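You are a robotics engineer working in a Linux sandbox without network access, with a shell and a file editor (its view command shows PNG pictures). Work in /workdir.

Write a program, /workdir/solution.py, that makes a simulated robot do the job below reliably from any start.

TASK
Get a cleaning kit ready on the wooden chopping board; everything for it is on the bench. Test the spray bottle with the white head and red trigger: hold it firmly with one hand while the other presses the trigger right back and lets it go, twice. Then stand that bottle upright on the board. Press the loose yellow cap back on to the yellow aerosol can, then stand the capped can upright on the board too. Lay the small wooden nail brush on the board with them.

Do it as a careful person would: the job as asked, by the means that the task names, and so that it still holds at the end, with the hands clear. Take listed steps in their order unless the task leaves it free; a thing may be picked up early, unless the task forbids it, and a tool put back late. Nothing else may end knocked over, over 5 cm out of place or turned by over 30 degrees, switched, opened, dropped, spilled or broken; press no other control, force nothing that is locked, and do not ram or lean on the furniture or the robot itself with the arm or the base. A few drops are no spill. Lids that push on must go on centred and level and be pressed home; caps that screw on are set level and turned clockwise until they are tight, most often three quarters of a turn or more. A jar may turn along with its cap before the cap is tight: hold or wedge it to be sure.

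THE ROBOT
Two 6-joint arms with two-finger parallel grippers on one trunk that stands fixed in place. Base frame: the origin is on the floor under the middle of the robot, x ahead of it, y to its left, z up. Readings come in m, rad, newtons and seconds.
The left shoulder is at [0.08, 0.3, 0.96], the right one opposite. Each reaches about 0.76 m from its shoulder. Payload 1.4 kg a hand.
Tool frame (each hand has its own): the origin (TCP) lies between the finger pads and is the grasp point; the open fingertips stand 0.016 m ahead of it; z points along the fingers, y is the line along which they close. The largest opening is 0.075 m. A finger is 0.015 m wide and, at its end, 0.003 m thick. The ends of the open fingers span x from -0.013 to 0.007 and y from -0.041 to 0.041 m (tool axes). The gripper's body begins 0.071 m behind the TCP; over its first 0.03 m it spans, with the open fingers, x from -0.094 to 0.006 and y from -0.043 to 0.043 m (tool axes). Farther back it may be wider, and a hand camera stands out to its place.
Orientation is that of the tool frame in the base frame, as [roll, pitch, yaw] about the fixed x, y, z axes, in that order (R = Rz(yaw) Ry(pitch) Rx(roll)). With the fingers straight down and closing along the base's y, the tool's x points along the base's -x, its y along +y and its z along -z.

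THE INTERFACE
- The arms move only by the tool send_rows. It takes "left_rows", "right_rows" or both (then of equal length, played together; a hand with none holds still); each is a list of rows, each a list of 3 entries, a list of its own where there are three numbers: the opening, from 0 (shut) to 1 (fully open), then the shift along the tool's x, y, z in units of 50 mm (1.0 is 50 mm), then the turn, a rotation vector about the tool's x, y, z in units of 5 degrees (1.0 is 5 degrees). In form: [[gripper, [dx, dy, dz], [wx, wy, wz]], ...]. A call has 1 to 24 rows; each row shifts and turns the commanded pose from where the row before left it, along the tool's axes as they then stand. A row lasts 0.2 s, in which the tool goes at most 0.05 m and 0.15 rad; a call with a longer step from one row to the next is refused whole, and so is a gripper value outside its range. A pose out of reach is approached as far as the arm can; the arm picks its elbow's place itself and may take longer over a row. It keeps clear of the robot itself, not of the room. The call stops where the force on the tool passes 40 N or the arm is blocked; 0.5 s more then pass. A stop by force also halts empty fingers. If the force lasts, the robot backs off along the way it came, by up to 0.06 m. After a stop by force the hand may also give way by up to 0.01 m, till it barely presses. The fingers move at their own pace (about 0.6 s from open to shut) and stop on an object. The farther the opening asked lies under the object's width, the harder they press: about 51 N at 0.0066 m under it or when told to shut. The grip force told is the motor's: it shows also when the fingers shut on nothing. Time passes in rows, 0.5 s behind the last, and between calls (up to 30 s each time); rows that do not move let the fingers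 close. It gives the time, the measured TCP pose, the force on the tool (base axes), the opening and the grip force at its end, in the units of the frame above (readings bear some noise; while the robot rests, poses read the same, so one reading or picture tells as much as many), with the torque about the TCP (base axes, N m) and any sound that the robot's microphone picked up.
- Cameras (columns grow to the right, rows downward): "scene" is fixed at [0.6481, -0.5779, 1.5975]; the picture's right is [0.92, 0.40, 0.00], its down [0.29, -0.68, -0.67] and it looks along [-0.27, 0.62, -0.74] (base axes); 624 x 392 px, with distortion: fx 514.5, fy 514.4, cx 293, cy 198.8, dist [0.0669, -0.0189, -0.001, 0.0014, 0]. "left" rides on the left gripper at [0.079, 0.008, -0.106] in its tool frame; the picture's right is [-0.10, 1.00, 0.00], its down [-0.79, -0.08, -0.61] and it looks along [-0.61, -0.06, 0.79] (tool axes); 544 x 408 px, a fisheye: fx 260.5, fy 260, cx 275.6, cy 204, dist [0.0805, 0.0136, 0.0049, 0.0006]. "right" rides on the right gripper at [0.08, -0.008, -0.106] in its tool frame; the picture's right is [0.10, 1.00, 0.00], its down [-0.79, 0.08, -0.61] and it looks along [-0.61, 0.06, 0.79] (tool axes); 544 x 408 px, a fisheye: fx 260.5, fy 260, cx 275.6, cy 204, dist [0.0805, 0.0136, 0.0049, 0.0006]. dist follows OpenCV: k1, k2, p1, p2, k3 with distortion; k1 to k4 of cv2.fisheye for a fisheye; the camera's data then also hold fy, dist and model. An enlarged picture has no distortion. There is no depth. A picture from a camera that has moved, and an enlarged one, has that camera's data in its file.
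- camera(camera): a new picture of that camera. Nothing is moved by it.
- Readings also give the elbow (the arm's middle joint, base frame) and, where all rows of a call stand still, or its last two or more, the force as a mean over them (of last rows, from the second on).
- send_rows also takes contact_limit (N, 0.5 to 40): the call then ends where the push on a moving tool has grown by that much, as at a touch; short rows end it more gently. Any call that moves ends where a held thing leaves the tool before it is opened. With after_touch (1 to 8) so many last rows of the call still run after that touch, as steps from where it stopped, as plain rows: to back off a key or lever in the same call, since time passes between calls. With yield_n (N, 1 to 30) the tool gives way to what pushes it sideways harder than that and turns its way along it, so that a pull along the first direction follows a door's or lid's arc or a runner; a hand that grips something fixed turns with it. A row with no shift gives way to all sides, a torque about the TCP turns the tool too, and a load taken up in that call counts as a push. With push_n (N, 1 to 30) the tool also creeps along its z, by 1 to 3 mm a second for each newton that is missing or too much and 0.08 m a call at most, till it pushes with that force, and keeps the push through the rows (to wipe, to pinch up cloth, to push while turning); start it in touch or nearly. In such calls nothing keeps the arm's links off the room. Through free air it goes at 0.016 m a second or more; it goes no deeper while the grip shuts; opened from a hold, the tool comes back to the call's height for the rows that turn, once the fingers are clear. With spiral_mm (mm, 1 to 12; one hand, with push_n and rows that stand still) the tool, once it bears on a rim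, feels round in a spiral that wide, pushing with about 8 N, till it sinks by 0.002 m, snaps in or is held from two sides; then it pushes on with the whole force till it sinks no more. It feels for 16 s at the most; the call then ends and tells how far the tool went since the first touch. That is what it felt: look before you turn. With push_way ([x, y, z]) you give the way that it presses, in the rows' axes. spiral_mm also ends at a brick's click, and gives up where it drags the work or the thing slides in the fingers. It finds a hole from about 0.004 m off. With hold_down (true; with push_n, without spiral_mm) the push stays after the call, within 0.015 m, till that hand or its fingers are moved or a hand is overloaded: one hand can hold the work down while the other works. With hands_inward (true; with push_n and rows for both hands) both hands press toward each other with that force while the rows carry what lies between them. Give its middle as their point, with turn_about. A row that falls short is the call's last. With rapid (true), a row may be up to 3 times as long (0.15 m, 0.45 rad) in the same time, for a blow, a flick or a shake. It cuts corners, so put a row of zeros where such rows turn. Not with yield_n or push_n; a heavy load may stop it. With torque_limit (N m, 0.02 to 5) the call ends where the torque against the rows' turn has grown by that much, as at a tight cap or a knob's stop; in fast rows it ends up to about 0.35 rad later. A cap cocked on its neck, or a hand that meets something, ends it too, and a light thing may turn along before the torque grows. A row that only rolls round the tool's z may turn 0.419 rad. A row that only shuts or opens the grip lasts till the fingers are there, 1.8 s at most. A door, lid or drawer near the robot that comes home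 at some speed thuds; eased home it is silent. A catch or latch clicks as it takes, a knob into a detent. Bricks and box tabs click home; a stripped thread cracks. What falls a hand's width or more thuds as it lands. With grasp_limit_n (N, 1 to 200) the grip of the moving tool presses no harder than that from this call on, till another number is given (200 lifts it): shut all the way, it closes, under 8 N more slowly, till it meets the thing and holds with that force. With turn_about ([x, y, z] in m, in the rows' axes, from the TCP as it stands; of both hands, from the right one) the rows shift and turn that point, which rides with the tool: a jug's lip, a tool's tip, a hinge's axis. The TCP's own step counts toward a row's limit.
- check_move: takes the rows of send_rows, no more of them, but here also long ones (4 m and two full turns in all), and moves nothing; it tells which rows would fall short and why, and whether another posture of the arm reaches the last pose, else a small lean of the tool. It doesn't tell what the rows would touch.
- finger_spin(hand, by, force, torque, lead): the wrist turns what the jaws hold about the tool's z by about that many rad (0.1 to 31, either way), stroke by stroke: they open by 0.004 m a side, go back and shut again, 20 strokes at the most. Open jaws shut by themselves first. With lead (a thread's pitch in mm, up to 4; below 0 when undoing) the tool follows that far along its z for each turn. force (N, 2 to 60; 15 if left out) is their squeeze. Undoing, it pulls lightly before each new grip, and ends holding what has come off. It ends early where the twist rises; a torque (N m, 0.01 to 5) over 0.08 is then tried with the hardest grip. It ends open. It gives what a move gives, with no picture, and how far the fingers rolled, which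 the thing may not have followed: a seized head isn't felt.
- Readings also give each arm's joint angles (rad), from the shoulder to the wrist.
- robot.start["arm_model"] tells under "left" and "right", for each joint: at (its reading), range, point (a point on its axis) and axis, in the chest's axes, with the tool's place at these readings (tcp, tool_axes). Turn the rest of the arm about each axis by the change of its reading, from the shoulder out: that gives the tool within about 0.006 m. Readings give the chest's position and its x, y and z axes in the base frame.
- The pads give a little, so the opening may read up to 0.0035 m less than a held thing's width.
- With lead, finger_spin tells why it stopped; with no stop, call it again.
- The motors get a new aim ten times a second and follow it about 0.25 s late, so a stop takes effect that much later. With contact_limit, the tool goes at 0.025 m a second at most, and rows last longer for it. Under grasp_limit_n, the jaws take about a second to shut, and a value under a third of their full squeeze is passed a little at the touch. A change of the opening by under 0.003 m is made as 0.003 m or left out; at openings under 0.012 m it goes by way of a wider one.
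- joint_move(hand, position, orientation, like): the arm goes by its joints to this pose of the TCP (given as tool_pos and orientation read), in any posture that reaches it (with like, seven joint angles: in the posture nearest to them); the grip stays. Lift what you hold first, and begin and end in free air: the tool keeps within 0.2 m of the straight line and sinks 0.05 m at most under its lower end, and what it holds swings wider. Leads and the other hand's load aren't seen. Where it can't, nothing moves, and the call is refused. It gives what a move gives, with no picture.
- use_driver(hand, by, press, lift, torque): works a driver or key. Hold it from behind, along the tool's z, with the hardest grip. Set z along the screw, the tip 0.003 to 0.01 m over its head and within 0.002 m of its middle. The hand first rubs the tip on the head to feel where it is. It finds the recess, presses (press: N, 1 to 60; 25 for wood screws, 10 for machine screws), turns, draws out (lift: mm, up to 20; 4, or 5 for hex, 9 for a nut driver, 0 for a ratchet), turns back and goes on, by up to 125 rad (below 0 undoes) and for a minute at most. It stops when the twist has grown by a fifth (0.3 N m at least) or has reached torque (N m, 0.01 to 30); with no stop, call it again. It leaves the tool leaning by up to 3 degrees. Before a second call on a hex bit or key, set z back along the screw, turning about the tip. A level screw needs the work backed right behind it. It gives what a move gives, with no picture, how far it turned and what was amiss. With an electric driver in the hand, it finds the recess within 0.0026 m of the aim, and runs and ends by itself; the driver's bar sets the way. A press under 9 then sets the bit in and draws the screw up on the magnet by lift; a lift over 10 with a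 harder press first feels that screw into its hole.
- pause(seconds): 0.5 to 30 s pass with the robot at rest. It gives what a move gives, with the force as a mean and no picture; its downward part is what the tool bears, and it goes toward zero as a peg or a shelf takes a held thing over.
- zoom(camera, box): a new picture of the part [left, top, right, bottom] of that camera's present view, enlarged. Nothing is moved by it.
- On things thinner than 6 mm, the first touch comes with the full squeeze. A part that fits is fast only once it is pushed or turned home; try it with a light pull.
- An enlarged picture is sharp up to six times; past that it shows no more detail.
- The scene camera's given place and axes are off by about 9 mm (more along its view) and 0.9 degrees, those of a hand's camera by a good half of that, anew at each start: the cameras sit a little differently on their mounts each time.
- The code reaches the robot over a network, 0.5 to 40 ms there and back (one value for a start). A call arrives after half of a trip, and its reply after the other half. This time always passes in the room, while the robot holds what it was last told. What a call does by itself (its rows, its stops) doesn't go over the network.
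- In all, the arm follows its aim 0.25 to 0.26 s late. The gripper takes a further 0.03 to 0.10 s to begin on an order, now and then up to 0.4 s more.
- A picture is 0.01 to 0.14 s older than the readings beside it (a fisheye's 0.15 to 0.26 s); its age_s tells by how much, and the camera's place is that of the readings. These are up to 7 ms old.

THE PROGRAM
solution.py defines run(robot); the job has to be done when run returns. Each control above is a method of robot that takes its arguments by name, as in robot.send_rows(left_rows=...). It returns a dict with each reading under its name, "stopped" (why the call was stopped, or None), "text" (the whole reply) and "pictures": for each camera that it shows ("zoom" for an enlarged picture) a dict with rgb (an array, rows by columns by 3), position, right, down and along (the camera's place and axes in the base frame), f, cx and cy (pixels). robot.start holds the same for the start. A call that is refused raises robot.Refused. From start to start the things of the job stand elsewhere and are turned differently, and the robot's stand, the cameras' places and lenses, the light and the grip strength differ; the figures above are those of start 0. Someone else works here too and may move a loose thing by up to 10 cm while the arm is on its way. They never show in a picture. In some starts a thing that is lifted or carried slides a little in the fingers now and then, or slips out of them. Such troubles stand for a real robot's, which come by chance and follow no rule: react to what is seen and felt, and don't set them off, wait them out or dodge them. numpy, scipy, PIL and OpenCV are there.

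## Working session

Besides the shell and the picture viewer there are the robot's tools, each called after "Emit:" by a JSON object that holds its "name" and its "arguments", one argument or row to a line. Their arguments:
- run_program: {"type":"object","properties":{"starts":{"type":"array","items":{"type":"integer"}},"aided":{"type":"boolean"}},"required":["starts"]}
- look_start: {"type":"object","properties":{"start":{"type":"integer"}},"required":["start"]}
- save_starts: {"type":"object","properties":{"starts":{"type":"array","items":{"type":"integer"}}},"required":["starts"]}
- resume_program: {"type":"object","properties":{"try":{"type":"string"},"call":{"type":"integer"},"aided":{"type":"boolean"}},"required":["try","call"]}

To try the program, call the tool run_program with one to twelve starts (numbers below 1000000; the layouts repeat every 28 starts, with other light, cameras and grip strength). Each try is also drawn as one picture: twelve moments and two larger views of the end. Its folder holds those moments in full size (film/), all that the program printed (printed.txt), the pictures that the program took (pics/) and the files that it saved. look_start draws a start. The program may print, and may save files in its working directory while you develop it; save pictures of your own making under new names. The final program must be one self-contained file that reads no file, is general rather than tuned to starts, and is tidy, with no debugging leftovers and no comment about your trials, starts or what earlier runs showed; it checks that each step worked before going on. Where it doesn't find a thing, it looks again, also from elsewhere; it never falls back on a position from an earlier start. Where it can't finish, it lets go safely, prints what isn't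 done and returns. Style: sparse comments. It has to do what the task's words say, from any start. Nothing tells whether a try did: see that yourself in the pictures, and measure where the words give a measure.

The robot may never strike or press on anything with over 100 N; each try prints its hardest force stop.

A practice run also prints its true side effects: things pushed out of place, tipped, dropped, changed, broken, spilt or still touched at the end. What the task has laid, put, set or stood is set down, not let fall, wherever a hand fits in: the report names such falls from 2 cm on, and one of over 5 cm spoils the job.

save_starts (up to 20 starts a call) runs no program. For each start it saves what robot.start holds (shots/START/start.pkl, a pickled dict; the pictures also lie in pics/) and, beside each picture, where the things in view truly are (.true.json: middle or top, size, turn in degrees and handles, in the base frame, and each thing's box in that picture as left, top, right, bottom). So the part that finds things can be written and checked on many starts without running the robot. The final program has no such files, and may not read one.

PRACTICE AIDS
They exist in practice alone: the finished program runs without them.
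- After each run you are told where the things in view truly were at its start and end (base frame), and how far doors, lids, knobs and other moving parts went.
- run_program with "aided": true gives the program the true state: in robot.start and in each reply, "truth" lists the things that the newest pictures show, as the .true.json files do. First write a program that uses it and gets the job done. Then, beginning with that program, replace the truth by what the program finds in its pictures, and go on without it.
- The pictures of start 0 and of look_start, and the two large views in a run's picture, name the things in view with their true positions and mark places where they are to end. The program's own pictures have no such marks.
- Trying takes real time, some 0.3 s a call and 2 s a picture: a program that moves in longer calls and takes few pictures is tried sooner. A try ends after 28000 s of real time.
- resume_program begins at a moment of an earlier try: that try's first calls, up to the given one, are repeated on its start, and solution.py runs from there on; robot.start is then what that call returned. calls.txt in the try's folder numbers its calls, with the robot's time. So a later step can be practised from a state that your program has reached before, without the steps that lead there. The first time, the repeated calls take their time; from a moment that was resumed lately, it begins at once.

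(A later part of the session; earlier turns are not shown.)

View /workdir/tmp/m0.png

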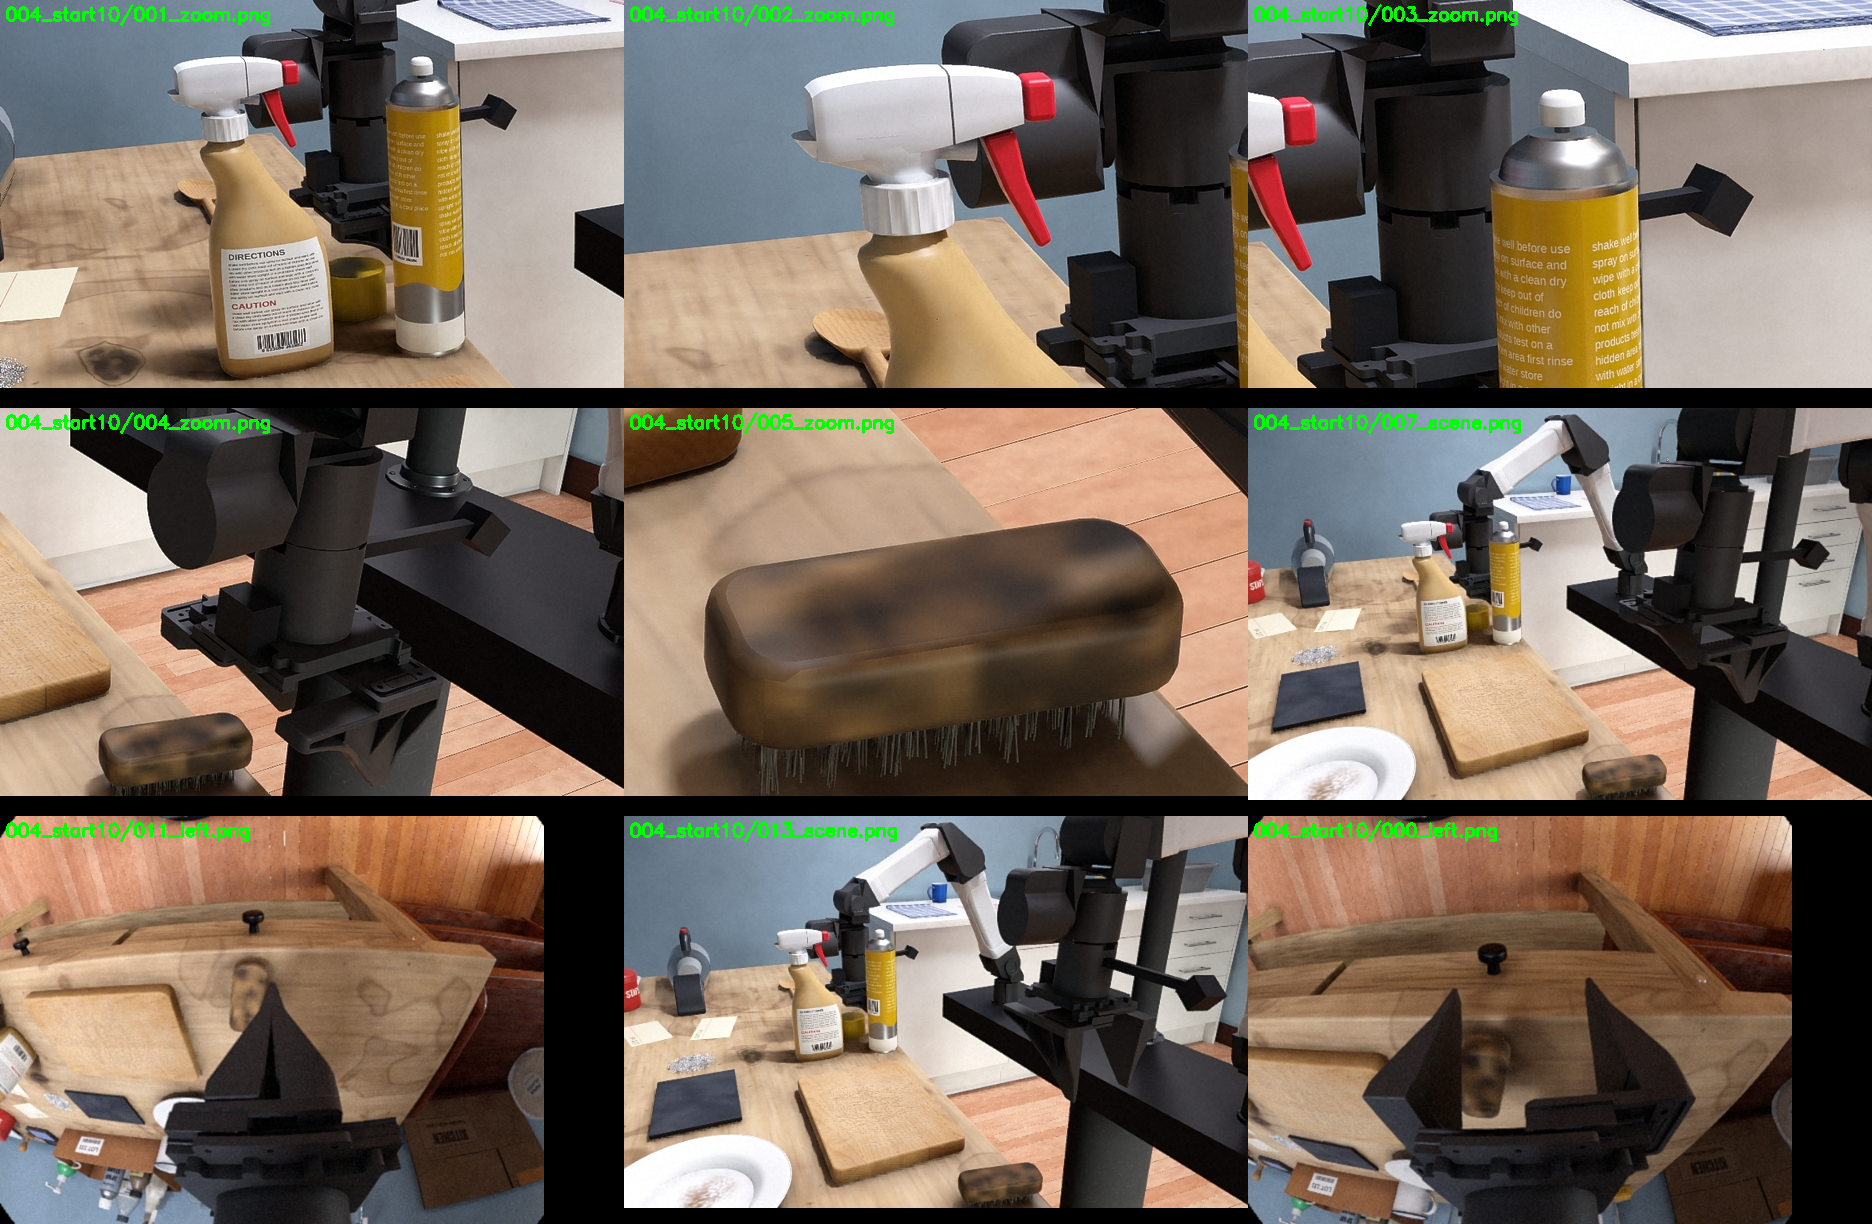

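```bash
cd /workdir; mkdir -p dev; cat > dev/lib.py <<'E'
import numpy as np, cv2, pickle, json
from scipy.spatial.transform import Rotation as Rot
np.set_printoptions(precision=4,suppress=True,linewidth=170)
Z=np.array([0,0,1.])
def unit(v): return np.asarray(v,float)/np.linalg.norm(v)
def rv(v): return Rot.from_rotvec(v).as_matrix()
def logr(R): return Rot.from_matrix(R).as_rotvec()
def eul(o): return Rot.from_euler('xyz',o).as_matrix()
DOWN=np.diag([-1.,1,-1])
def aim(heading,dip,roll=0):
    "degrees; dip 90 = straight down"
    return rv(Z*np.radians(heading))@rv(np.array([0,-1,0])*np.radians(90-dip))@DOWN@rv(Z*np.radians(roll))
BASE={'left':np.array([.06,.3,.96]),'right':np.array([.06,-.3,.96])}
LO=np.array([-2.58,-1.536,.035,-1.536,-1.536,-2.059]);HI=np.array([2.58,2.059,3.054,1.536,1.536,2.059])
def ik(hand,p,R):
    w=p-R@[.0445,0,.166]-BASE[hand]
    a=np.arctan2(w[1],w[0]); A=rv(Z*a); w=A.T@w; L=A.T@R
    z=L[:,2]; q5=np.arcsin(np.clip(z[1],-1,1)); dip=np.arctan2(-z[2],z[0])
    x0=np.array([-np.sin(dip),0,-np.cos(dip)])
    q6=np.arctan2(np.cross(x0,L[:,0])@z,x0@L[:,0])
    r=w[0]-.02-.074*np.cos(dip); h=w[2]+.074*np.sin(dip)
    d=np.hypot(r,h); c=(d*d-.264**2-.2522**2)/(2*.264*.2522)
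    if abs(c)>1: return None
    e=np.arccos(c)
    q2=np.arctan2(r,h)-np.arctan2(.2522*np.sin(e),.264+.2522*np.cos(e))
    q3=e+.2402
    q4=dip+np.pi/2-q2-q3
    return np.array([a,q2,q3,q4,q5,q6])
def margin(hand,p,R):
    q=ik(hand,p,R)
    if q is None: return -1
    return min((q-LO).min(),(HI-q).min(),q[2]-.2402-.2)
def joints(hand,r):
    q=np.array(r[hand+'_joint angles'])[[0,1,3,4,5,6]]
    s=1 if hand=='right' else -1
    return np.array([s*q[0],q[1],q[2],q[3],-s*(q[4]-np.pi/2),s*q[5]])
def fk(hand,q,full=False):
    Y=np.array([0,1.,0]);X=np.array([1.,0,0])
    A=rv(Z*q[0]); p1=BASE[hand]; p2=p1+A@[.02,0,0]
    B=A@rv(Y*q[1]); p3=p2+B@[0,0,.264]
    C=B@rv(Y*q[2]); p4=p3+C@[-.06,0,.245]
    D=C@rv(Y*q[3]); p5=p4+D@[0,0,.074]
    E=D@rv(-X*q[4]); F=E@rv(Z*q[5]); p=p5+F@[.0445,0,.166]
    if full: return p,F,[p1,p2,p3,p4,p5,p5],[Z,A[:,1],A[:,1],A[:,1],-D[:,0],E[:,2]]
    return p,F
def jac(hand,q):
    p,F,P,Ax=fk(hand,q,True)
    return np.array([np.r_[np.cross(a,p-o),a] for o,a in zip(P,Ax)]).T
def pose(r,hand): return np.array(r[hand+'_tool_pos']),eul(r[hand+'_orientation'])

class Cam:
    def __init__(s,d):
        s.p=np.array(d['position'],float); s.R=Rot.from_matrix(np.array([d['right'],d['down'],d['along']]).T).as_matrix()
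        s.f=np.array([d['f'],d.get('fy',d['f'])]); s.c=np.array([d['cx'],d['cy']]); s.model=d.get('model'); s.dist=np.array(d.get('dist',[0]*5),float); s.rgb=d.get('rgb')
    def proj_local(s,Q):
        Q=np.atleast_2d(Q); k=s.dist
        if s.model=='fisheye':
            r=np.hypot(Q[:,0],Q[:,1])+1e-12; t=np.arctan2(r,Q[:,2]); t2=t*t
            u=Q[:,:2]*(t*(1+t2*(k[0]+t2*(k[1]+t2*(k[2]+t2*k[3]))))/r)[:,None]
        else:
            u=Q[:,:2]/Q[:,2:]
            if s.model:
                x,y=u.T; r2=x*x+y*y; g=1+r2*(k[0]+r2*(k[1]+r2*k[4]))
                u=np.c_[x*g+2*k[2]*x*y+k[3]*(r2+2*x*x),y*g+k[2]*(r2+2*y*y)+2*k[3]*x*y]
        return u*s.f+s.c
    def proj(s,P): return s.proj_local((np.atleast_2d(P)-s.p)@s.R)
    def rays_local(s,uv):
        uv=np.atleast_2d(np.array(uv,float)); K=np.array([[s.f[0],0,s.c[0]],[0,s.f[1],s.c[1]],[0,0,1]])
        if s.model=='fisheye': u=cv2.fisheye.undistortPoints(uv[:,None],K,s.dist)[:,0]
        else: u=cv2.undistortPoints(uv[:,None],K,s.dist)[:,0]
        d=np.c_[u,np.ones(len(u))]; return d/np.linalg.norm(d,axis=1)[:,None]
    def rays(s,uv): return s.rays_local(uv)@s.R.T
    def on_plane(s,uv,z):
        d=s.rays(uv); return s.p+d*((z-s.p[2])/d[:,2])[:,None]

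class Rec:
    def __init__(s,robot): s.r=robot; s.log=[('start',{},dict(robot.start))]; s.start=robot.start; s.Refused=robot.Refused
    def __getattr__(s,n):
        def f(**k):
            r=getattr(s.r,n)(**k); s.log.append((n,k,r)); return r
        return f
    def save(s): pickle.dump(s.log,open('log.pkl','wb'))
class Arms:
    def __init__(s,robot):
        s.robot=robot; s.r=robot.start
        if 'left_tool_pos' not in s.r: s.r=robot.pause(seconds=.5)
        s.cmd={h:pose(s.r,h) for h in BASE}; s.grip={h:1. for h in BASE}
    def rows(s,h,p,R,speed=.03,turn=.12):
        p0,R0=s.cmd[h]; w=logr(R0.T@R)
        n=max(1,int(np.ceil(max(np.linalg.norm(p-p0)/speed,np.linalg.norm(w)/turn))))
        return [[s.grip[h],((R0@rv(w*i/n)).T@(p-p0)/n/.05).tolist(),(np.degrees(w/n)/5).tolist()] for i in range(n)]
    def go(s,h,p,R=None,speed=.03,turn=.12,verbose=True,**k):
        p=np.array(p,float); R=s.cmd[h][1] if R is None else R
        rows=s.rows(h,p,R,speed,turn)
        for i in range(0,len(rows),24):
            s.r=s.robot.send_rows(**{h+'_rows':rows[i:i+24]},**k)
            if s.r['stopped']: break
        s.cmd[h]=(p,R)
        if verbose: s.show(h)
        return s.r
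    def show(s,h):
        p,R=s.cmd[h]; m,M=pose(s.r,h); r=s.r
        q=ik(h,p,R)
        extra=[l for l in r['text'].split('\n') if not l.startswith(('t:','left_','right_','chest')) and 'allow a turn' not in l]
        print(f"t{r['t']:.1f} {h[0]} at",m,'err mm',((m-p)*1e3).round(1),'deg',np.degrees(logr(M@R.T)).round(1),'dq',None if q is None else (joints(h,r)-q).round(3),'F',r[h+'_contact_force'],'w',r[h+'_gripper_width'],r[h+'_grip_force'],r['stopped'] or '',extra or '')
    def setgrip(s,h,g,n=2,**k):
        s.grip[h]=g; s.r=s.robot.send_rows(**{h+'_rows':[[g,[0,0,0],[0,0,0]]]*n},**k); s.show(h); return s.r
def truth(r): return {t['name']:t for t in r['truth']}
E
python3 - <<'E'
import sys; sys.path.insert(0,'/workdir/dev')
from lib import *
for s in (0,1,14):
    d=pickle.load(open(f'/workdir/shots/{s}/start.pkl','rb'))
    for h in BASE:
        p,R=pose(d,h); q=joints(h,d); P,F=fk(h,q)
        print(ik(h,p,R)-q,P-p,logr(F@R.T))
q=np.array([.3,.2,1.2,.4,.5,.6]);print(ik('right',*fk('right',q)))
for dip in (90,60,45,30,15,0):
    print('dip',dip)
    for z in (1.25,1.2,1.15,1.1,1.05,1.0,.95,.88):
        print(z,' '.join('%5.2f'%margin('right',np.array([.06+r,-.3,z]),aim(0,dip)) for r in np.arange(.2,.8,.05)))
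E
cat > solution.py <<'E'
import sys; sys.path.insert(0,'/workdir/dev')
from lib import *
def run(robot):
    robot=Rec(robot); A=Arms(robot); T=truth(robot.start); zt=T['wooden board']['foot_top_z'][0]
    h='left'
    A.go(h,[.39,.3,.98])
    for i in range(3): A.setgrip(h,0)
    A.go(h,[.55,.42,.98],aim(15,60))
    for i in range(5): A.go(h,A.cmd[h][0]+[0,0,.002])
    for i in range(5): A.go(h,A.cmd[h][0]+[0,0.002,0])
    for i in range(8): A.go(h,A.cmd[h][0]+[0,-0.002,0])
    A.go(h,[.55,.42,zt+.03],aim(15,60))
    for i in range(12): 
        if A.go(h,A.cmd[h][0]+[0,0,-.005])['stopped']: break
    for i in range(2): A.setgrip(h,0)
    for i in range(4): A.go(h,A.cmd[h][0]+[0,.005,0])
    for i in range(6): A.go(h,A.cmd[h][0]+[0,0,.01])
    A.go(h,[.55,.42,zt+.06],aim(15,60))
    A.go(h,[.55,.42,zt-.02],aim(15,60),speed=.004,contact_limit=6)
    for i in range(2): A.setgrip(h,0)
    A.go(h,[.55,.42,zt+.06],aim(15,60))
    A.go(h,[.5,.32,zt+.16],aim(-35,40,20))
    robot.save()
E
```

```text
[-0.0016  0.0019 -0.0021 -0.0013  0.0004  0.001 ] [-0.0008  0.0004  0.0002] [-0.0004  0.0014  0.0026]
[-0.0004  0.0027 -0.002   0.001  -0.0002 -0.0009] [-0.0002  0.0002  0.0004] [ 0.0002 -0.0016 -0.0004]
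[-0.001   0.0028 -0.0024  0.0002  0.0002  0.0016] [-0.0005  0.0003  0.0004] [-0.0002 -0.0006  0.0026]
[ 0.0004  0.0012 -0.0011 -0.0005 -0.0002 -0.0001] [-0.0003 -0.0001  0.0002] [ 0.0002  0.0004 -0.0006]
[ 0.0013  0.0038 -0.0017  0.0006 -0.0008  0.0009] [-0.0001 -0.0002  0.0005] [ 0.0008 -0.0027 -0.0004]
[ 0.0004  0.0028 -0.0012 -0.0011  0.0006  0.0008] [-0.0004 -0.0003  0.0007] [-0.0006 -0.0006  0.0004]
[0.3    0.2002 1.1997 0.4001 0.5    0.6   ]
dip 90
1.25 -1.00 -1.00 -1.00 -1.00 -1.00 -1.00 -1.00 -1.00 -1.00 -1.00 -1.00 -1.00 -1.00
1.2 -1.00 -1.00 -1.00 -1.00 -1.00 -1.00 -1.00 -1.00 -1.00 -1.00 -1.00 -1.00 -1.00
1.15 -0.53 -0.64 -1.00 -1.00 -1.00 -1.00 -1.00 -1.00 -1.00 -1.00 -1.00 -1.00 -1.00
1.1 -0.27 -0.30 -0.40 -1.00 -1.00 -1.00 -1.00 -1.00 -1.00 -1.00 -1.00 -1.00 -1.00
1.05 -0.06 -0.07 -0.12 -0.25 -1.00 -1.00 -1.00 -1.00 -1.00 -1.00 -1.00 -1.00 -1.00
1.0  0.14  0.14  0.10  0.01 -0.20 -1.00 -1.00 -1.00 -1.00 -1.00 -1.00 -1.00 -1.00
0.95  0.34  0.34  0.30  0.22  0.08 -1.00 -1.00 -1.00 -1.00 -1.00 -1.00 -1.00 -1.00
0.88  0.63  0.62  0.57  0.48  0.35  0.13 -1.00 -1.00 -1.00 -1.00 -1.00 -1.00 -1.00
dip 60
1.25 -1.00 -1.00 -1.00 -1.00 -1.00 -1.00 -1.00 -1.00 -1.00 -1.00 -1.00 -1.00 -1.00
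1.2 -0.25 -0.23 -0.29 -1.00 -1.00 -1.00 -1.00 -1.00 -1.00 -1.00 -1.00 -1.00 -1.00
1.15 -0.02  0.04  0.06  0.03 -0.17 -1.00 -1.00 -1.00 -1.00 -1.00 -1.00 -1.00 -1.00
1.1  0.17  0.25  0.29  0.29  0.25  0.09 -1.00 -1.00 -1.00 -1.00 -1.00 -1.00 -1.00
1.05  0.35  0.44  0.49  0.50  0.48  0.41  0.08 -1.00 -1.00 -1.00 -1.00 -1.00 -1.00
1.0  0.52  0.62  0.68  0.70  0.69  0.63  0.51 -1.00 -1.00 -1.00 -1.00 -1.00 -1.00
0.95  0.64  0.75  0.88  0.90  0.89  0.83  0.73  0.31 -1.00 -1.00 -1.00 -1.00 -1.00
0.88  0.38  0.51  0.68  0.87  1.08  1.09  0.99  0.62 -1.00 -1.00 -1.00 -1.00 -1.00
dip 45
1.25 -0.19 -0.14 -0.16 -1.00 -1.00 -1.00 -1.00 -1.00 -1.00 -1.00 -1.00 -1.00 -1.00
1.2  0.07  0.15  0.20  0.21  0.15 -1.00 -1.00 -1.00 -1.00 -1.00 -1.00 -1.00 -1.00
1.15  0.25  0.35  0.42  0.46  0.46  0.40 -1.00 -1.00 -1.00 -1.00 -1.00 -1.00 -1.00
1.1  0.41  0.52  0.61  0.66  0.68  0.66  0.52 -1.00 -1.00 -1.00 -1.00 -1.00 -1.00
1.05  0.56  0.69  0.79  0.86  0.88  0.87  0.81  0.46 -1.00 -1.00 -1.00 -1.00 -1.00
1.0  0.66  0.72  0.82  0.95  1.08  1.07  1.02  0.74  0.25 -1.00 -1.00 -1.00 -1.00
0.95  0.45  0.52  0.63  0.78  0.95  1.16  1.21  0.93  0.54 -1.00 -1.00 -1.00 -1.00
0.88  0.17  0.27  0.41  0.58  0.77  0.99  1.23  1.11  0.76  0.19 -1.00 -1.00 -1.00
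dip 30
1.25  0.20  0.30  0.38  0.42  0.43  0.09 -1.00 -1.00 -1.00 -1.00 -1.00 -1.00 -1.00
1.2  0.38  0.49  0.59  0.65  0.69  0.68  0.37 -1.00 -1.00 -1.00 -1.00 -1.00 -1.00
1.15  0.52  0.66  0.77  0.85  0.90  0.91  0.77  0.44 -1.00 -1.00 -1.00 -1.00 -1.00
1.1  0.60  0.77  0.94  1.03  1.09  1.12  1.05  0.78  0.38 -1.00 -1.00 -1.00 -1.00
1.05  0.49  0.69  0.75  0.85  0.99  1.15  1.26  1.01  0.69  0.13 -1.00 -1.00 -1.00
1.0  0.39  0.48  0.55  0.66  0.81  0.98  1.19  1.18  0.89  0.48 -1.00 -1.00 -1.00
0.95  0.25  0.28  0.37  0.50  0.66  0.85  1.06  1.30  1.03  0.67 -1.00 -1.00 -1.00
0.88 -0.02  0.02  0.15  0.32  0.51  0.71  0.93  1.18  1.16  0.81  0.29 -1.00 -1.00
dip 15
1.25  0.55  0.69  0.80  0.88  0.94  0.85  0.63  0.27 -1.00 -1.00 -1.00 -1.00 -1.00
1.2  0.61  0.75  0.91  1.07  1.14  1.15  0.96  0.71  0.33 -1.00 -1.00 -1.00 -1.00
1.15  0.48  0.64  0.82  0.98  1.09  1.23  1.21  0.99  0.70  0.22 -1.00 -1.00 -1.00
1.1  0.35  0.54  0.69  0.77  0.88  1.02  1.20  1.20  0.94  0.58 -1.00 -1.00 -1.00
1.05  0.21  0.45  0.48  0.57  0.69  0.85  1.03  1.25  1.11  0.79  0.31 -1.00 -1.00
1.0  0.06  0.24  0.29  0.39  0.53  0.70  0.90  1.12  1.20  0.94  0.53 -1.00 -1.00
0.95 -0.12  0.04  0.11  0.24  0.41  0.60  0.80  0.93  1.03  1.04  0.66 -1.00 -1.00
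0.88 -0.71 -0.23 -0.08  0.11  0.31  0.48  0.57  0.68  0.81  0.95  0.74  0.10 -1.00
dip 0
1.25  0.53  0.67  0.82  0.99  1.16  1.26  1.10  0.88  0.59 -0.01 -1.00 -1.00 -1.00
1.2  0.39  0.55  0.73  0.90  0.99  1.12  1.28  1.13  0.88  0.52 -1.00 -1.00 -1.00
1.15  0.25  0.44  0.63  0.69  0.79  0.92  1.09  1.19  1.09  0.78  0.32 -1.00 -1.00
1.1  0.09  0.34  0.42  0.49  0.60  0.75  0.92  0.99  1.05  0.96  0.58 -1.00 -1.00
1.05 -0.09  0.20  0.22  0.31  0.44  0.61  0.76  0.80  0.87  0.97  0.74  0.15 -1.00
1.0 -0.34  0.00  0.03  0.15  0.32  0.50  0.54  0.60  0.69  0.80  0.84  0.34 -1.00
0.95 -0.78 -0.20 -0.13  0.05  0.17  0.23  0.31  0.41  0.52  0.65  0.81  0.42 -1.00
0.88 -1.84 -2.51 -1.12 -0.58 -0.32 -0.13  0.02  0.17  0.32  0.48  0.66  0.42 -1.00
```

Emit:
{"name": "run_program", "arguments": {
  "starts": [10],
  "aided": true
}}

```text
start 10: the program ran to its end; ended at 46 s after 54 calls; force stops 0; side effects: none; picture: runs/005_start10/film.png
truly, at the start (base frame, m): citrus spray bottle middle [0.552, -0.226, 0.951], turned -4.0 degrees; citrus spray trigger middle [0.536, -0.225, 1.049], turned to -0.0 degrees (shut 0.0, open 19.0); board top [0.545, 0.025, 0.874], turned -94.0 degrees; wood polish can middle [0.432, -0.2, 0.961], turned -10.0 degrees; nail brush middle [0.482, 0.256, 0.868], turned 165.0 degrees; can cap middle [0.46, -0.299, 0.871], turned -94.0 degrees; wood polish button middle [0.432, -0.2, 1.079], slid to -0.0 (shut 0.0, open 0.003); spray head middle [0.564, -0.227, 0.981], turned -4.0 degrees; bench middle drawer middle [0.591, -0.204, 0.727], slid to 0.0 (shut 0.0, open 0.32); bench left drawer middle [0.625, 0.245, 0.727], slid to 0.0 (shut 0.0, open 0.32); wooden board middle [0.545, 0.025, 0.863], turned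 -94.0 degrees; wooden spoon middle [0.506, -0.623, 0.859], turned -94.0 degrees; lot card middle [0.713, -0.474, 0.852], turned -105.0 degrees; slate middle [0.773, -0.142, 0.856], turned -94.0 degrees; bench right drawer middle [0.557, -0.652, 0.727], slid to 0.0 (shut 0.0, open 0.32); dinner plate middle [0.792, 0.107, 0.864], turned -94.0 degrees
truly, at the end (base frame, m): citrus spray bottle middle [0.552, -0.226, 0.951], turned -4.0 degrees; citrus spray trigger middle [0.536, -0.225, 1.049], turned to -0.0 degrees (shut 0.0, open 19.0); board top [0.545, 0.025, 0.874], turned -94.0 degrees; wood polish can middle [0.432, -0.2, 0.961], turned -10.0 degrees; nail brush middle [0.482, 0.256, 0.868], turned 165.0 degrees; can cap middle [0.46, -0.299, 0.871], turned -94.0 degrees; wood polish button middle [0.432, -0.2, 1.079], slid to -0.0 (shut 0.0, open 0.003); spray head middle [0.564, -0.227, 0.981], turned -4.0 degrees; bench middle drawer middle [0.591, -0.204, 0.727], slid to 0.0 (shut 0.0, open 0.32); wooden spoon middle [0.506, -0.623, 0.859], turned -94.0 degrees; lot card middle [0.713, -0.474, 0.852], turned -105.0 degrees; wooden board middle [0.545, 0.025, 0.863], turned -94.0 degrees; bench left drawer middle [0.625, 0.245, 0.727], slid to 0.0 (shut 0.0, open 0.32); slate middle [0.773, -0.142, 0.856], turned -94.0 degrees; bench right drawer middle [0.557, -0.652, 0.727], slid to 0.0 (shut 0.0, open 0.32); dinner plate middle [0.792, 0.107, 0.864], turned -94.0 degrees
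truly, parts that move: citrus spray trigger turns from 0 (shut) to 19 (open) degrees: -0 at the start, -0 to -0 on the way, -0 at the end; wood polish button slides from 0 (shut) to 3 (open) mm: -0 at the start, -0 to -0 on the way, -0 at the end; bench middle drawer slides from 0 (shut) to 320 (open) mm: 0 at the start, 0 to 0 on the way, 0 at the end; bench left drawer slides from 0 (shut) to 320 (open) mm: 0 at the start, 0 to 0 on the way, 0 at the end; bench right drawer slides from 0 (shut) to 320 (open) mm: 0 at the start, 0 to 0 on the way, 0 at the end
 -2.  -0.7] dq [-0.017 -0.084 -0.01   0.066 -0.029 -0.021] F [-12.5, -5.6, 12.5] w 0.0 38.3  
t33.7 l at [0.552  0.4214 0.8604] err mm [  2.  -18.6  38.4] deg [-2.4 -2.  -1.1] dq [-0.02  -0.086 -0.01   0.07  -0.042 -0.026] F [-12.3, -6.1, 13.4] w 0.0 38.7  
t34.5 l at [0.5518 0.4214 0.8609] err mm [  1.8 -18.6  28.9] deg [-2.5 -1.9 -1.2] dq [-0.02  -0.07   0.005  0.043 -0.045 -0.025] F [-10.2, -6.2, 8.3] w 0.0 38.4  
t35.2 l at [0.5516 0.4215 0.8612] err mm [  1.6 -18.5  19.2] deg [-2.5 -1.8 -1.2] dq [-0.02  -0.055  0.019  0.014 -0.045 -0.025] F [-9.9, -6.0, 5.0] w 0.0 38.0  
t35.9 l at [0.5497 0.4364 0.8617] err mm [-0.3 -3.6  9.7] deg [-0.4 -1.3  0.3] dq [-0.002 -0.035  0.025 -0.011 -0.01  -0.013] F [-7.2, -2.4, 1.8] w 0.0 38.5  
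t36.6 l at [0.5491 0.4369 0.8665] err mm [-0.9 -3.1  4.5] deg [-0.3 -0.7  0.1] dq [-0.002 -0.022  0.022 -0.011 -0.005 -0.009] F [-5.8, -1.2, -0.1] w 0.0 38.5  
t37.3 l at [0.5483 0.4373 0.8707] err mm [-1.7 -2.7 -1.3] deg [-0.4 -0.1  0.1] dq [-0.002 -0.011  0.023 -0.012 -0.005 -0.007] F [-4.4, -1.7, -1.7] w 0.0 38.7  
t38.0 l at [0.5479 0.4367 0.8765] err mm [-2.1 -3.3 -5.5] deg [-0.5  0.5  0.1] dq [-0.002 -0.001  0.02  -0.009 -0.003 -0.007] F [-4.3, -0.8, -1.8] w 0.0 38.4  
t39.0 l at [0.5484 0.4204 0.903 ] err mm [-1.6  0.4 -9. ] deg [-0.2  0.8 -0.1] dq [ 0.003  0.01   0.013 -0.009 -0.003  0.004] F [5.7, 2.1, -0.1] w 0.0 38.6  
t39.9 l at [0.5488 0.4203 0.902 ] err mm [-1.2  0.3 70. ] deg [-0.2  0.8 -0.2] dq [ 0.001 -0.075 -0.169  0.256 -0.003  0.005] F [-1.8, -0.6, -1.5] w 0.0 38.5 stopped in row 2 (left hand): the force on the tool changed by as much as was asked; the commanded pose now lies on the row's line, as far along as the tool got ["stopped in row 2 (left hand): the force on the tool changed by as much as was asked; the commanded pose now lies on the row's line, as far along as the tool got"]
t40.8 l at [0.5495 0.4205 0.9007] err mm [-0.5  0.5 68.7] deg [-0.2  0.5 -0.1] dq [ 0.003 -0.077 -0.16   0.244 -0.005  0.005] F [3.1, 0.7, -0.4] w 0.0 38.2  
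t41.8 l at [0.5495 0.4205 0.9006] err mm [-0.5  0.5 68.6] deg [-0.2  0.5 -0.1] dq [ 0.003 -0.077 -0.16   0.244 -0.005  0.005] F [4.3, 0.4, -0.1] w 0.0 38.8  
t42.9 l at [0.5495 0.4198 0.9728] err mm [-0.5 -0.2 60.8] deg [-0.4  1.  -0.2] dq [ 0.001  0.012 -0.268  0.273 -0.003  0.004] F [-2.6, -0.1, -2.3] w 0.0 38.4  
t45.6 l at [0.5012 0.3225 1.0764] err mm [ 1.2  2.5 64.4] deg [-0.1  0.8  0.8] dq [ 0.004  0.033 -0.302  0.279  0.006 -0.007] F [-2.1, -0.4, -4.0] w 0.0 38.2
```

```bash
cd /workdir; cat $(ls -d runs/* | tail -1)/printed.txt
```

```text
t1.1 l at [0.3906 0.2987 0.9744] err mm [ 0.6 -1.3 -5.6] deg [0.1 1.  0.1] dq [-0.004  0.017  0.001  0.002  0.001 -0.006] F [-1.1, -0.6, -3.6] w 0.0749 0.1  
t2.5 l at [0.3909 0.2991 0.9773] err mm [ 0.9 -0.9 -2.7] deg [0.1 0.7 0.1] dq [-0.004  0.016 -0.01   0.009  0.003 -0.006] F [-1.0, 1.1, -2.2] w 0.0 38.4  
t3.4 l at [0.3909 0.2991 0.9773] err mm [ 0.9 -0.9 -2.7] deg [0.1 0.7 0.1] dq [-0.004  0.016 -0.01   0.009  0.003 -0.006] F [-0.6, -0.4, -1.6] w 0.0 38.6  
t4.3 l at [0.3909 0.2991 0.9773] err mm [ 0.9 -0.9 -2.7] deg [0.1 0.7 0.1] dq [-0.004  0.016 -0.01   0.009  0.003 -0.006] F [-0.7, -0.5, -1.1] w 0.0 38.6  
t6.2 l at [0.5451 0.42   0.9823] err mm [-4.9  0.   2.3] deg [ 0.   0.5 -0.4] dq [ 0.001 -0.014  0.009  0.015 -0.002  0.011] F [-10.4, -4.1, -4.3] w 0.0 38.6  
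t6.9 l at [0.5477 0.4204 0.9855] err mm [-2.3  0.4  3.5] deg [ 0.2  0.  -0.4] dq [ 0.001 -0.012  0.004  0.007 -0.002  0.009] F [-9.5, -2.6, -3.6] w 0.0 38.1  
t7.6 l at [0.5481 0.4208 0.9874] err mm [-1.9  0.8  3.4] deg [ 0.2 -0.1 -0.4] dq [ 0.001 -0.014  0.01  -0.    -0.002  0.009] F [-9.5, -2.2, -4.7] w 0.0 38.7  
t8.4 l at [0.5495 0.4206 0.9892] err mm [-0.5  0.6  3.2] deg [ 0.3 -0.3 -0.4] dq [ 0.001 -0.01   0.005 -0.    -0.002  0.009] F [-6.7, -1.5, -2.6] w 0.0 39.0  
t9.1 l at [0.5493 0.4205 0.991 ] err mm [-0.7  0.5  3. ] deg [ 0.3 -0.3 -0.4] dq [ 0.001 -0.01   0.007 -0.002 -0.002  0.009] F [-6.8, -0.8, -1.4] w 0.0 38.2  
t9.8 l at [0.5494 0.4204 0.9921] err mm [-0.6  0.4  2.1] deg [ 0.3 -0.3 -0.3] dq [ 0.001 -0.01   0.01  -0.005 -0.002  0.007] F [-9.0, -2.7, -4.5] w 0.0 39.0  
t10.5 l at [0.5498 0.4209 0.9931] err mm [-0.2 -1.1  3.1] deg [ 0.3 -0.4 -0.3] dq [-0.003 -0.011  0.007 -0.003  0.     0.003] F [-4.3, -1.8, -1.7] w 0.0 38.8  
t11.2 l at [0.5495 0.4231 0.9928] err mm [-0.5 -0.9  2.8] deg [ 0.2 -0.3 -0.1] dq [-0.003 -0.012  0.009 -0.003  0.003  0.001] F [-3.2, -1.6, -1.8] w 0.0 38.0  
t11.9 l at [0.549  0.4249 0.9926] err mm [-1.  -1.1  2.6] deg [ 0.2 -0.3  0. ] dq [-0.003 -0.015  0.014 -0.004  0.004 -0.002] F [-5.2, -1.6, -1.7] w 0.0 39.1  
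t12.7 l at [0.5494 0.4272 0.9933] err mm [-0.6 -0.8  3.3] deg [ 0.1 -0.3  0.2] dq [-0.002 -0.011  0.006 -0.001  0.004 -0.004] F [-11.0, -3.8, -4.5] w 0.0 38.3  
t13.4 l at [0.5496 0.4294 0.9929] err mm [-0.4 -0.6  2.9] deg [ 0.1 -0.3  0.2] dq [-0.001 -0.01   0.008 -0.001  0.004 -0.005] F [-6.1, -1.7, -3.5] w 0.0 38.0  
t14.1 l at [0.5495 0.4287 0.9927] err mm [-0.5  0.7  2.7] deg [ 0.1 -0.3  0.2] dq [ 0.    -0.007  0.003 -0.001  0.002 -0.001] F [-3.1, -1.1, -1.0] w 0.0 38.5  
t14.8 l at [0.5499 0.4276 0.9929] err mm [-0.1  1.6  2.9] deg [ 0.1 -0.3  0.1] dq [ 0.002 -0.006 -0.     0.001 -0.     0.001] F [-1.4, -0.1, -0.2] w 0.0 38.4  
t15.5 l at [0.5505 0.4266 0.9927] err mm [0.5 2.6 2.7] deg [ 0.1 -0.3  0. ] dq [ 0.004 -0.001 -0.006  0.002 -0.002  0.004] F [-0.2, -0.2, -0.8] w 0.0 38.9  
t16.2 l at [0.5507 0.4243 0.9929] err mm [0.7 2.3 2.9] deg [ 0.1 -0.3 -0.1] dq [ 0.004 -0.001 -0.009  0.004 -0.005  0.007] F [1.2, 1.5, 1.3] w 0.0 39.1  
t17.0 l at [0.5511 0.4228 0.9928] err mm [1.1 2.8 2.8] deg [ 0.  -0.3 -0.1] dq [ 0.006  0.002 -0.013  0.005 -0.005  0.007] F [-0.8, 1.1, 1.0] w 0.0 38.7  
t17.7 l at [0.5513 0.4198 0.9916] err mm [1.3 1.8 1.6] deg [-0.1 -0.2 -0.3] dq [ 0.005  0.004 -0.013  0.007 -0.007  0.007] F [3.4, 0.8, 1.6] w 0.0 38.5  
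t18.4 l at [0.5516 0.418  0.9915] err mm [1.6 2.  1.5] deg [-0.2 -0.2 -0.3] dq [ 0.006  0.007 -0.017  0.008 -0.009  0.007] F [2.6, 0.8, 1.5] w 0.0 38.8  
t19.1 l at [0.5504 0.4145 0.9877] err mm [ 0.4  0.5 -2.3] deg [-0.1  0.4 -0.2] dq [ 0.002  0.007 -0.005  0.005 -0.002  0.004] F [8.8, 2.8, 3.6] w 0.0 38.8  
t20.4 l at [0.5527 0.419  0.8918] err mm [ 2.7 -1.   9.8] deg [ 0.2 -0.9  0.2] dq [-0.004 -0.014 -0.012  0.01   0.002 -0.005] F [0.9, -0.9, 2.1] w 0.0 39.2  
t21.1 l at [0.5515 0.4183 0.8855] err mm [ 1.5 -1.7  8.5] deg [ 0.1 -0.6  0.2] dq [-0.004 -0.014 -0.006  0.012  0.002 -0.005] F [-0.2, 0.4, 2.5] w 0.0 38.6  
t21.9 l at [0.5516 0.4184 0.8806] err mm [ 1.6 -1.6  8.6] deg [ 0.1 -0.6  0.2] dq [-0.004 -0.015 -0.007  0.011  0.002 -0.005] F [0.5, -0.4, 2.2] w 0.0 38.4  
t22.6 l at [0.5521 0.4187 0.8759] err mm [ 2.1 -1.3  8.9] deg [ 0.1 -0.6  0.2] dq [-0.004 -0.015 -0.01   0.013  0.002 -0.005] F [0.0, -0.5, 1.4] w 0.0 38.7  
t23.3 l at [0.5525 0.4192 0.87  ] err mm [ 2.5 -0.8  8. ] deg [ 0.1 -0.6  0.2] dq [-0.002 -0.012 -0.011  0.01   0.002 -0.005] F [1.1, 0.7, 0.7] w 0.0 38.7  
t24.0 l at [0.5516 0.4186 0.8649] err mm [ 1.6 -1.4  7.9] deg [ 0.2 -0.6  0.2] dq [-0.004 -0.015 -0.005  0.011  0.002 -0.005] F [1.0, 0.2, 2.4] w 0.0 38.6  
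t24.7 l at [0.5527 0.419  0.8618] err mm [ 2.7 -1.   9.8] deg [ 0.2 -0.7  0.2] dq [-0.004 -0.016 -0.01   0.014  0.002 -0.005] F [-0.2, -0.6, 3.3] w 0.0 38.7  
t25.4 l at [0.5528 0.419  0.8616] err mm [ 2.8 -1.  14.6] deg [ 0.2 -0.8  0.2] dq [-0.004 -0.023 -0.017  0.028  0.002 -0.005] F [1.0, 0.3, 7.5] w 0.0 39.3  
t26.2 l at [0.5527 0.4193 0.8613] err mm [ 2.7 -0.7 19.3] deg [ 0.1 -0.8  0.2] dq [-0.002 -0.032 -0.022  0.04   0.002 -0.005] F [2.4, 0.0, 8.7] w 0.0 38.7  
t26.9 l at [0.5524 0.4192 0.8609] err mm [ 2.4 -0.8 23.9] deg [ 0.2 -1.   0.2] dq [-0.002 -0.041 -0.028  0.049  0.002 -0.005] F [1.1, -0.8, 9.5] w 0.0 38.2  
t27.6 l at [0.5524 0.4193 0.8606] err mm [ 2.4 -0.7 28.6] deg [ 0.2 -1.1  0.2] dq [-0.002 -0.051 -0.029  0.059  0.002 -0.005] F [-1.8, -1.0, 11.4] w 0.0 38.0  
t28.3 l at [0.5524 0.4189 0.8605] err mm [ 2.4 -1.1 33.5] deg [ 0.4 -1.6  0.2] dq [-0.004 -0.065 -0.023  0.059  0.004 -0.005] F [-0.4, -1.5, 12.7] w 0.0 38.6  
t29.0 l at [0.5523 0.4193 0.8603] err mm [ 2.3 -0.7 38.3] deg [ 0.4 -1.6  0.2] dq [-0.004 -0.073 -0.029  0.073  0.002 -0.005] F [-3.6, -1.4, 15.2] w 0.0 39.2  
t29.9 l at [0.5523 0.4193 0.8603] err mm [ 2.3 -0.7 38.3] deg [ 0.4 -1.6  0.2] dq [-0.004 -0.073 -0.029  0.073  0.002 -0.005] F [-4.0, -1.2, 15.7] w 0.0 38.8  
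t30.9 l at [0.5523 0.4193 0.8603] err mm [ 2.3 -0.7 38.3] deg [ 0.4 -1.6  0.2] dq [-0.004 -0.073 -0.029  0.073  0.002 -0.005] F [-3.5, -1.3, 14.9] w 0.0 39.4  
t31.6 l at [0.5522 0.4201 0.8603] err mm [ 2.2 -4.9 38.3] deg [-0.1 -1.8  0. ] dq [-0.01  -0.076 -0.021  0.069 -0.001 -0.013] F [-8.1, -2.9, 14.7] w 0.0 38.3  
t32.3 l at [0.552  0.4207 0.8604] err mm [ 2.  -9.3 38.4] deg [-0.7 -1.9 -0.3] dq [-0.013 -0.081 -0.013  0.066 -0.013 -0.017] F [-7.8, -3.9, 14.6] w 0.0 38.4  
t33.0 l at [0.552  0.421  0.8604] err mm [  2.  -14.   38.4] deg [-1.6 -2.  -0.7] dq [-0.017 -0.084 -0.01   0.066 -0.029 -0.021] F [-12.5, -5.6, 12.5] w 0.0 38.3  
t33.7 l at [0.552  0.4214 0.8604] err mm [  2.  -18.6  38.4] deg [-2.4 -2.  -1.1] dq [-0.02  -0.086 -0.01   0.07  -0.042 -0.026] F [-12.3, -6.1, 13.4] w 0.0 38.7  
t34.5 l at [0.5518 0.4214 0.8609] err mm [  1.8 -18.6  28.9] deg [-2.5 -1.9 -1.2] dq [-0.02  -0.07   0.005  0.043 -0.045 -0.025] F [-10.2, -6.2, 8.3] w 0.0 38.4  
t35.2 l at [0.5516 0.4215 0.8612] err mm [  1.6 -18.5  19.2] deg [-2.5 -1.8 -1.2] dq [-0.02  -0.055  0.019  0.014 -0.045 -0.025] F [-9.9, -6.0, 5.0] w 0.0 38.0  
t35.9 l at [0.5497 0.4364 0.8617] err mm [-0.3 -3.6  9.7] deg [-0.4 -1.3  0.3] dq [-0.002 -0.035  0.025 -0.011 -0.01  -0.013] F [-7.2, -2.4, 1.8] w 0.0 38.5  
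t36.6 l at [0.5491 0.4369 0.8665] err mm [-0.9 -3.1  4.5] deg [-0.3 -0.7  0.1] dq [-0.002 -0.022  0.022 -0.011 -0.005 -0.009] F [-5.8, -1.2, -0.1] w 0.0 38.5  
t37.3 l at [0.5483 0.4373 0.8707] err mm [-1.7 -2.7 -1.3] deg [-0.4 -0.1  0.1] dq [-0.002 -0.011  0.023 -0.012 -0.005 -0.007] F [-4.4, -1.7, -1.7] w 0.0 38.7  
t38.0 l at [0.5479 0.4367 0.8765] err mm [-2.1 -3.3 -5.5] deg [-0.5  0.5  0.1] dq [-0.002 -0.001  0.02  -0.009 -0.003 -0.007] F [-4.3, -0.8, -1.8] w 0.0 38.4  
t39.0 l at [0.5484 0.4204 0.903 ] err mm [-1.6  0.4 -9. ] deg [-0.2  0.8 -0.1] dq [ 0.003  0.01   0.013 -0.009 -0.003  0.004] F [5.7, 2.1, -0.1] w 0.0 38.6  
t39.9 l at [0.5488 0.4203 0.902 ] err mm [-1.2  0.3 70. ] deg [-0.2  0.8 -0.2] dq [ 0.001 -0.075 -0.169  0.256 -0.003  0.005] F [-1.8, -0.6, -1.5] w 0.0 38.5 stopped in row 2 (left hand): the force on the tool changed by as much as was asked; the commanded pose now lies on the row's line, as far along as the tool got ["stopped in row 2 (left hand): the force on the tool changed by as much as was asked; the commanded pose now lies on the row's line, as far along as the tool got"]
t40.8 l at [0.5495 0.4205 0.9007] err mm [-0.5  0.5 68.7] deg [-0.2  0.5 -0.1] dq [ 0.003 -0.077 -0.16   0.244 -0.005  0.005] F [3.1, 0.7, -0.4] w 0.0 38.2  
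t41.8 l at [0.5495 0.4205 0.9006] err mm [-0.5  0.5 68.6] deg [-0.2  0.5 -0.1] dq [ 0.003 -0.077 -0.16   0.244 -0.005  0.005] F [4.3, 0.4, -0.1] w 0.0 38.8  
t42.9 l at [0.5495 0.4198 0.9728] err mm [-0.5 -0.2 60.8] deg [-0.4  1.  -0.2] dq [ 0.001  0.012 -0.268  0.273 -0.003  0.004] F [-2.6, -0.1, -2.3] w 0.0 38.4  
t45.6 l at [0.5012 0.3225 1.0764] err mm [ 1.2  2.5 64.4] deg [-0.1  0.8  0.8] dq [ 0.004  0.033 -0.302  0.279  0.006 -0.007] F [-2.1, -0.4, -4.0] w 0.0 38.2  
```

```bash
cd /workdir; cat > tmp/kp.py <<'E'
import sys; sys.path.insert(0,'/workdir/dev')
from lib import *
L=pickle.load(open('runs/005_start10/log.pkl','rb'))
h='left'; p,R=pose(L[0][2],h); D=[];T=[]
for n,k,r in L[1:]:
    if r['stopped']: break
    for g,d,w in k[h+'_rows']:
        p=p+R@np.array(d)*.05; R=R@rv(np.radians(np.array(w)*5))
    q=ik(h,*pose(r,h)); dq=q-ik(h,p,R)
    tau=jac(h,q).T@np.r_[r[h+'_contact_force'],r[h+'_ft_torque']]
    D.append(dq);T.append(tau)
D=np.array(D);T=np.array(T)
for j in range(6):
    c=np.polyfit(D[:,j],T[:,j],1); print(j,c,np.std(T[:,j]-np.polyval(c,D[:,j])))
print(T[[5,10,15,20,25,28,33,36,38,45,46]])
E
python3 tmp/kp.py
cat > solution.py <<'E'
import sys; sys.path.insert(0,'/workdir/dev')
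from lib import *
def run(robot):
    robot=Rec(robot); A=Arms(robot); T=truth(robot.start); zt=T['wooden board']['foot_top_z'][0]
    for h in BASE:
        A.go(h,[.33,BASE[h][1],.98])
        A.go(h,[.33,BASE[h][1],1.16],aim(0,50))
    robot.camera(camera='scene')
    for h,s in (('right',1),('left',-1)):
        for p,o in [((.33,.3,1.16),(0,50,0)),((.33,.2,1.16),(20,55,0)),((.42,.2,1.18),(25,50,0)),((.40,.40,1.13),(45,50,0)),((.52,.40,1.1),(60,45,-30)),((.52,.40,1.0),(60,45,0)),((.55,.40,1.0),(65,20,0)),((.45,.40,1.0),(45,45,0)),((.35,.35,1.0),(30,45,0)),((.35,.35,1.0),(10,75,0)),((.3,.2,1.03),(20,70,0)),((.3,.1,1.05),(0,50,0)),((.3,.1,1.15),(-20,50,0)),((.33,.3,1.16),(0,50,0))]:
            P=np.array([p[0],-s*p[1],p[2]]);R=aim(s*o[0],o[1],s*o[2])
            print(margin(h,P,R))
            if margin(h,P,R)<.03: continue
            A.go(h,P,R); robot.pause(seconds=.5); robot.camera(camera=h)
        robot.zoom(camera=h,box=[150,110,400,298])
        A.setgrip(h,.5);robot.zoom(camera=h,box=[150,110,400,298]);robot.camera(camera=h)
        A.setgrip(h,0);robot.zoom(camera=h,box=[150,110,400,298]);robot.camera(camera=h)
    robot.save()
E
```

```text
0 [69.2804 -0.0161] 0.2839518697364688
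1 [78.5662  0.249 ] 1.522048396391094
2 [120.1008   0.794 ] 1.1984050515815463
3 [-10.267    0.6717] 1.2091524570799774
4 [12.9327 -0.032 ] 0.11288781266602503
5 [ 8.1967 -0.0036] 0.04182863813013319
[[-0.1342  1.4154  2.9963  2.4885 -0.018   0.019 ]
 [-0.3718  0.6374  1.3641  1.1641 -0.1143 -0.0147]
 [-0.0795  0.3037  0.8453  0.7601 -0.0059 -0.0575]
 [-0.0643 -0.6595 -1.1528 -0.9269 -0.0191  0.0451]
 [-0.2159 -1.0298 -0.767  -0.2047 -0.0914 -0.0742]
 [-0.0103 -1.202  -1.0285 -0.3741  0.005  -0.0085]
 [-0.2477 -5.3222 -3.0684 -0.4999 -0.0928 -0.0657]
 [-0.0936 -7.3838 -3.9971 -0.5954 -0.0245 -0.0346]
 [-0.3146 -6.2715 -2.1228  0.6801 -0.04   -0.1308]
 [ 0.1871  0.5874  1.8003  1.3486 -0.0286 -0.0166]
 [-0.226   1.1669  1.8673  1.1383 -0.1107 -0.0424]]
```

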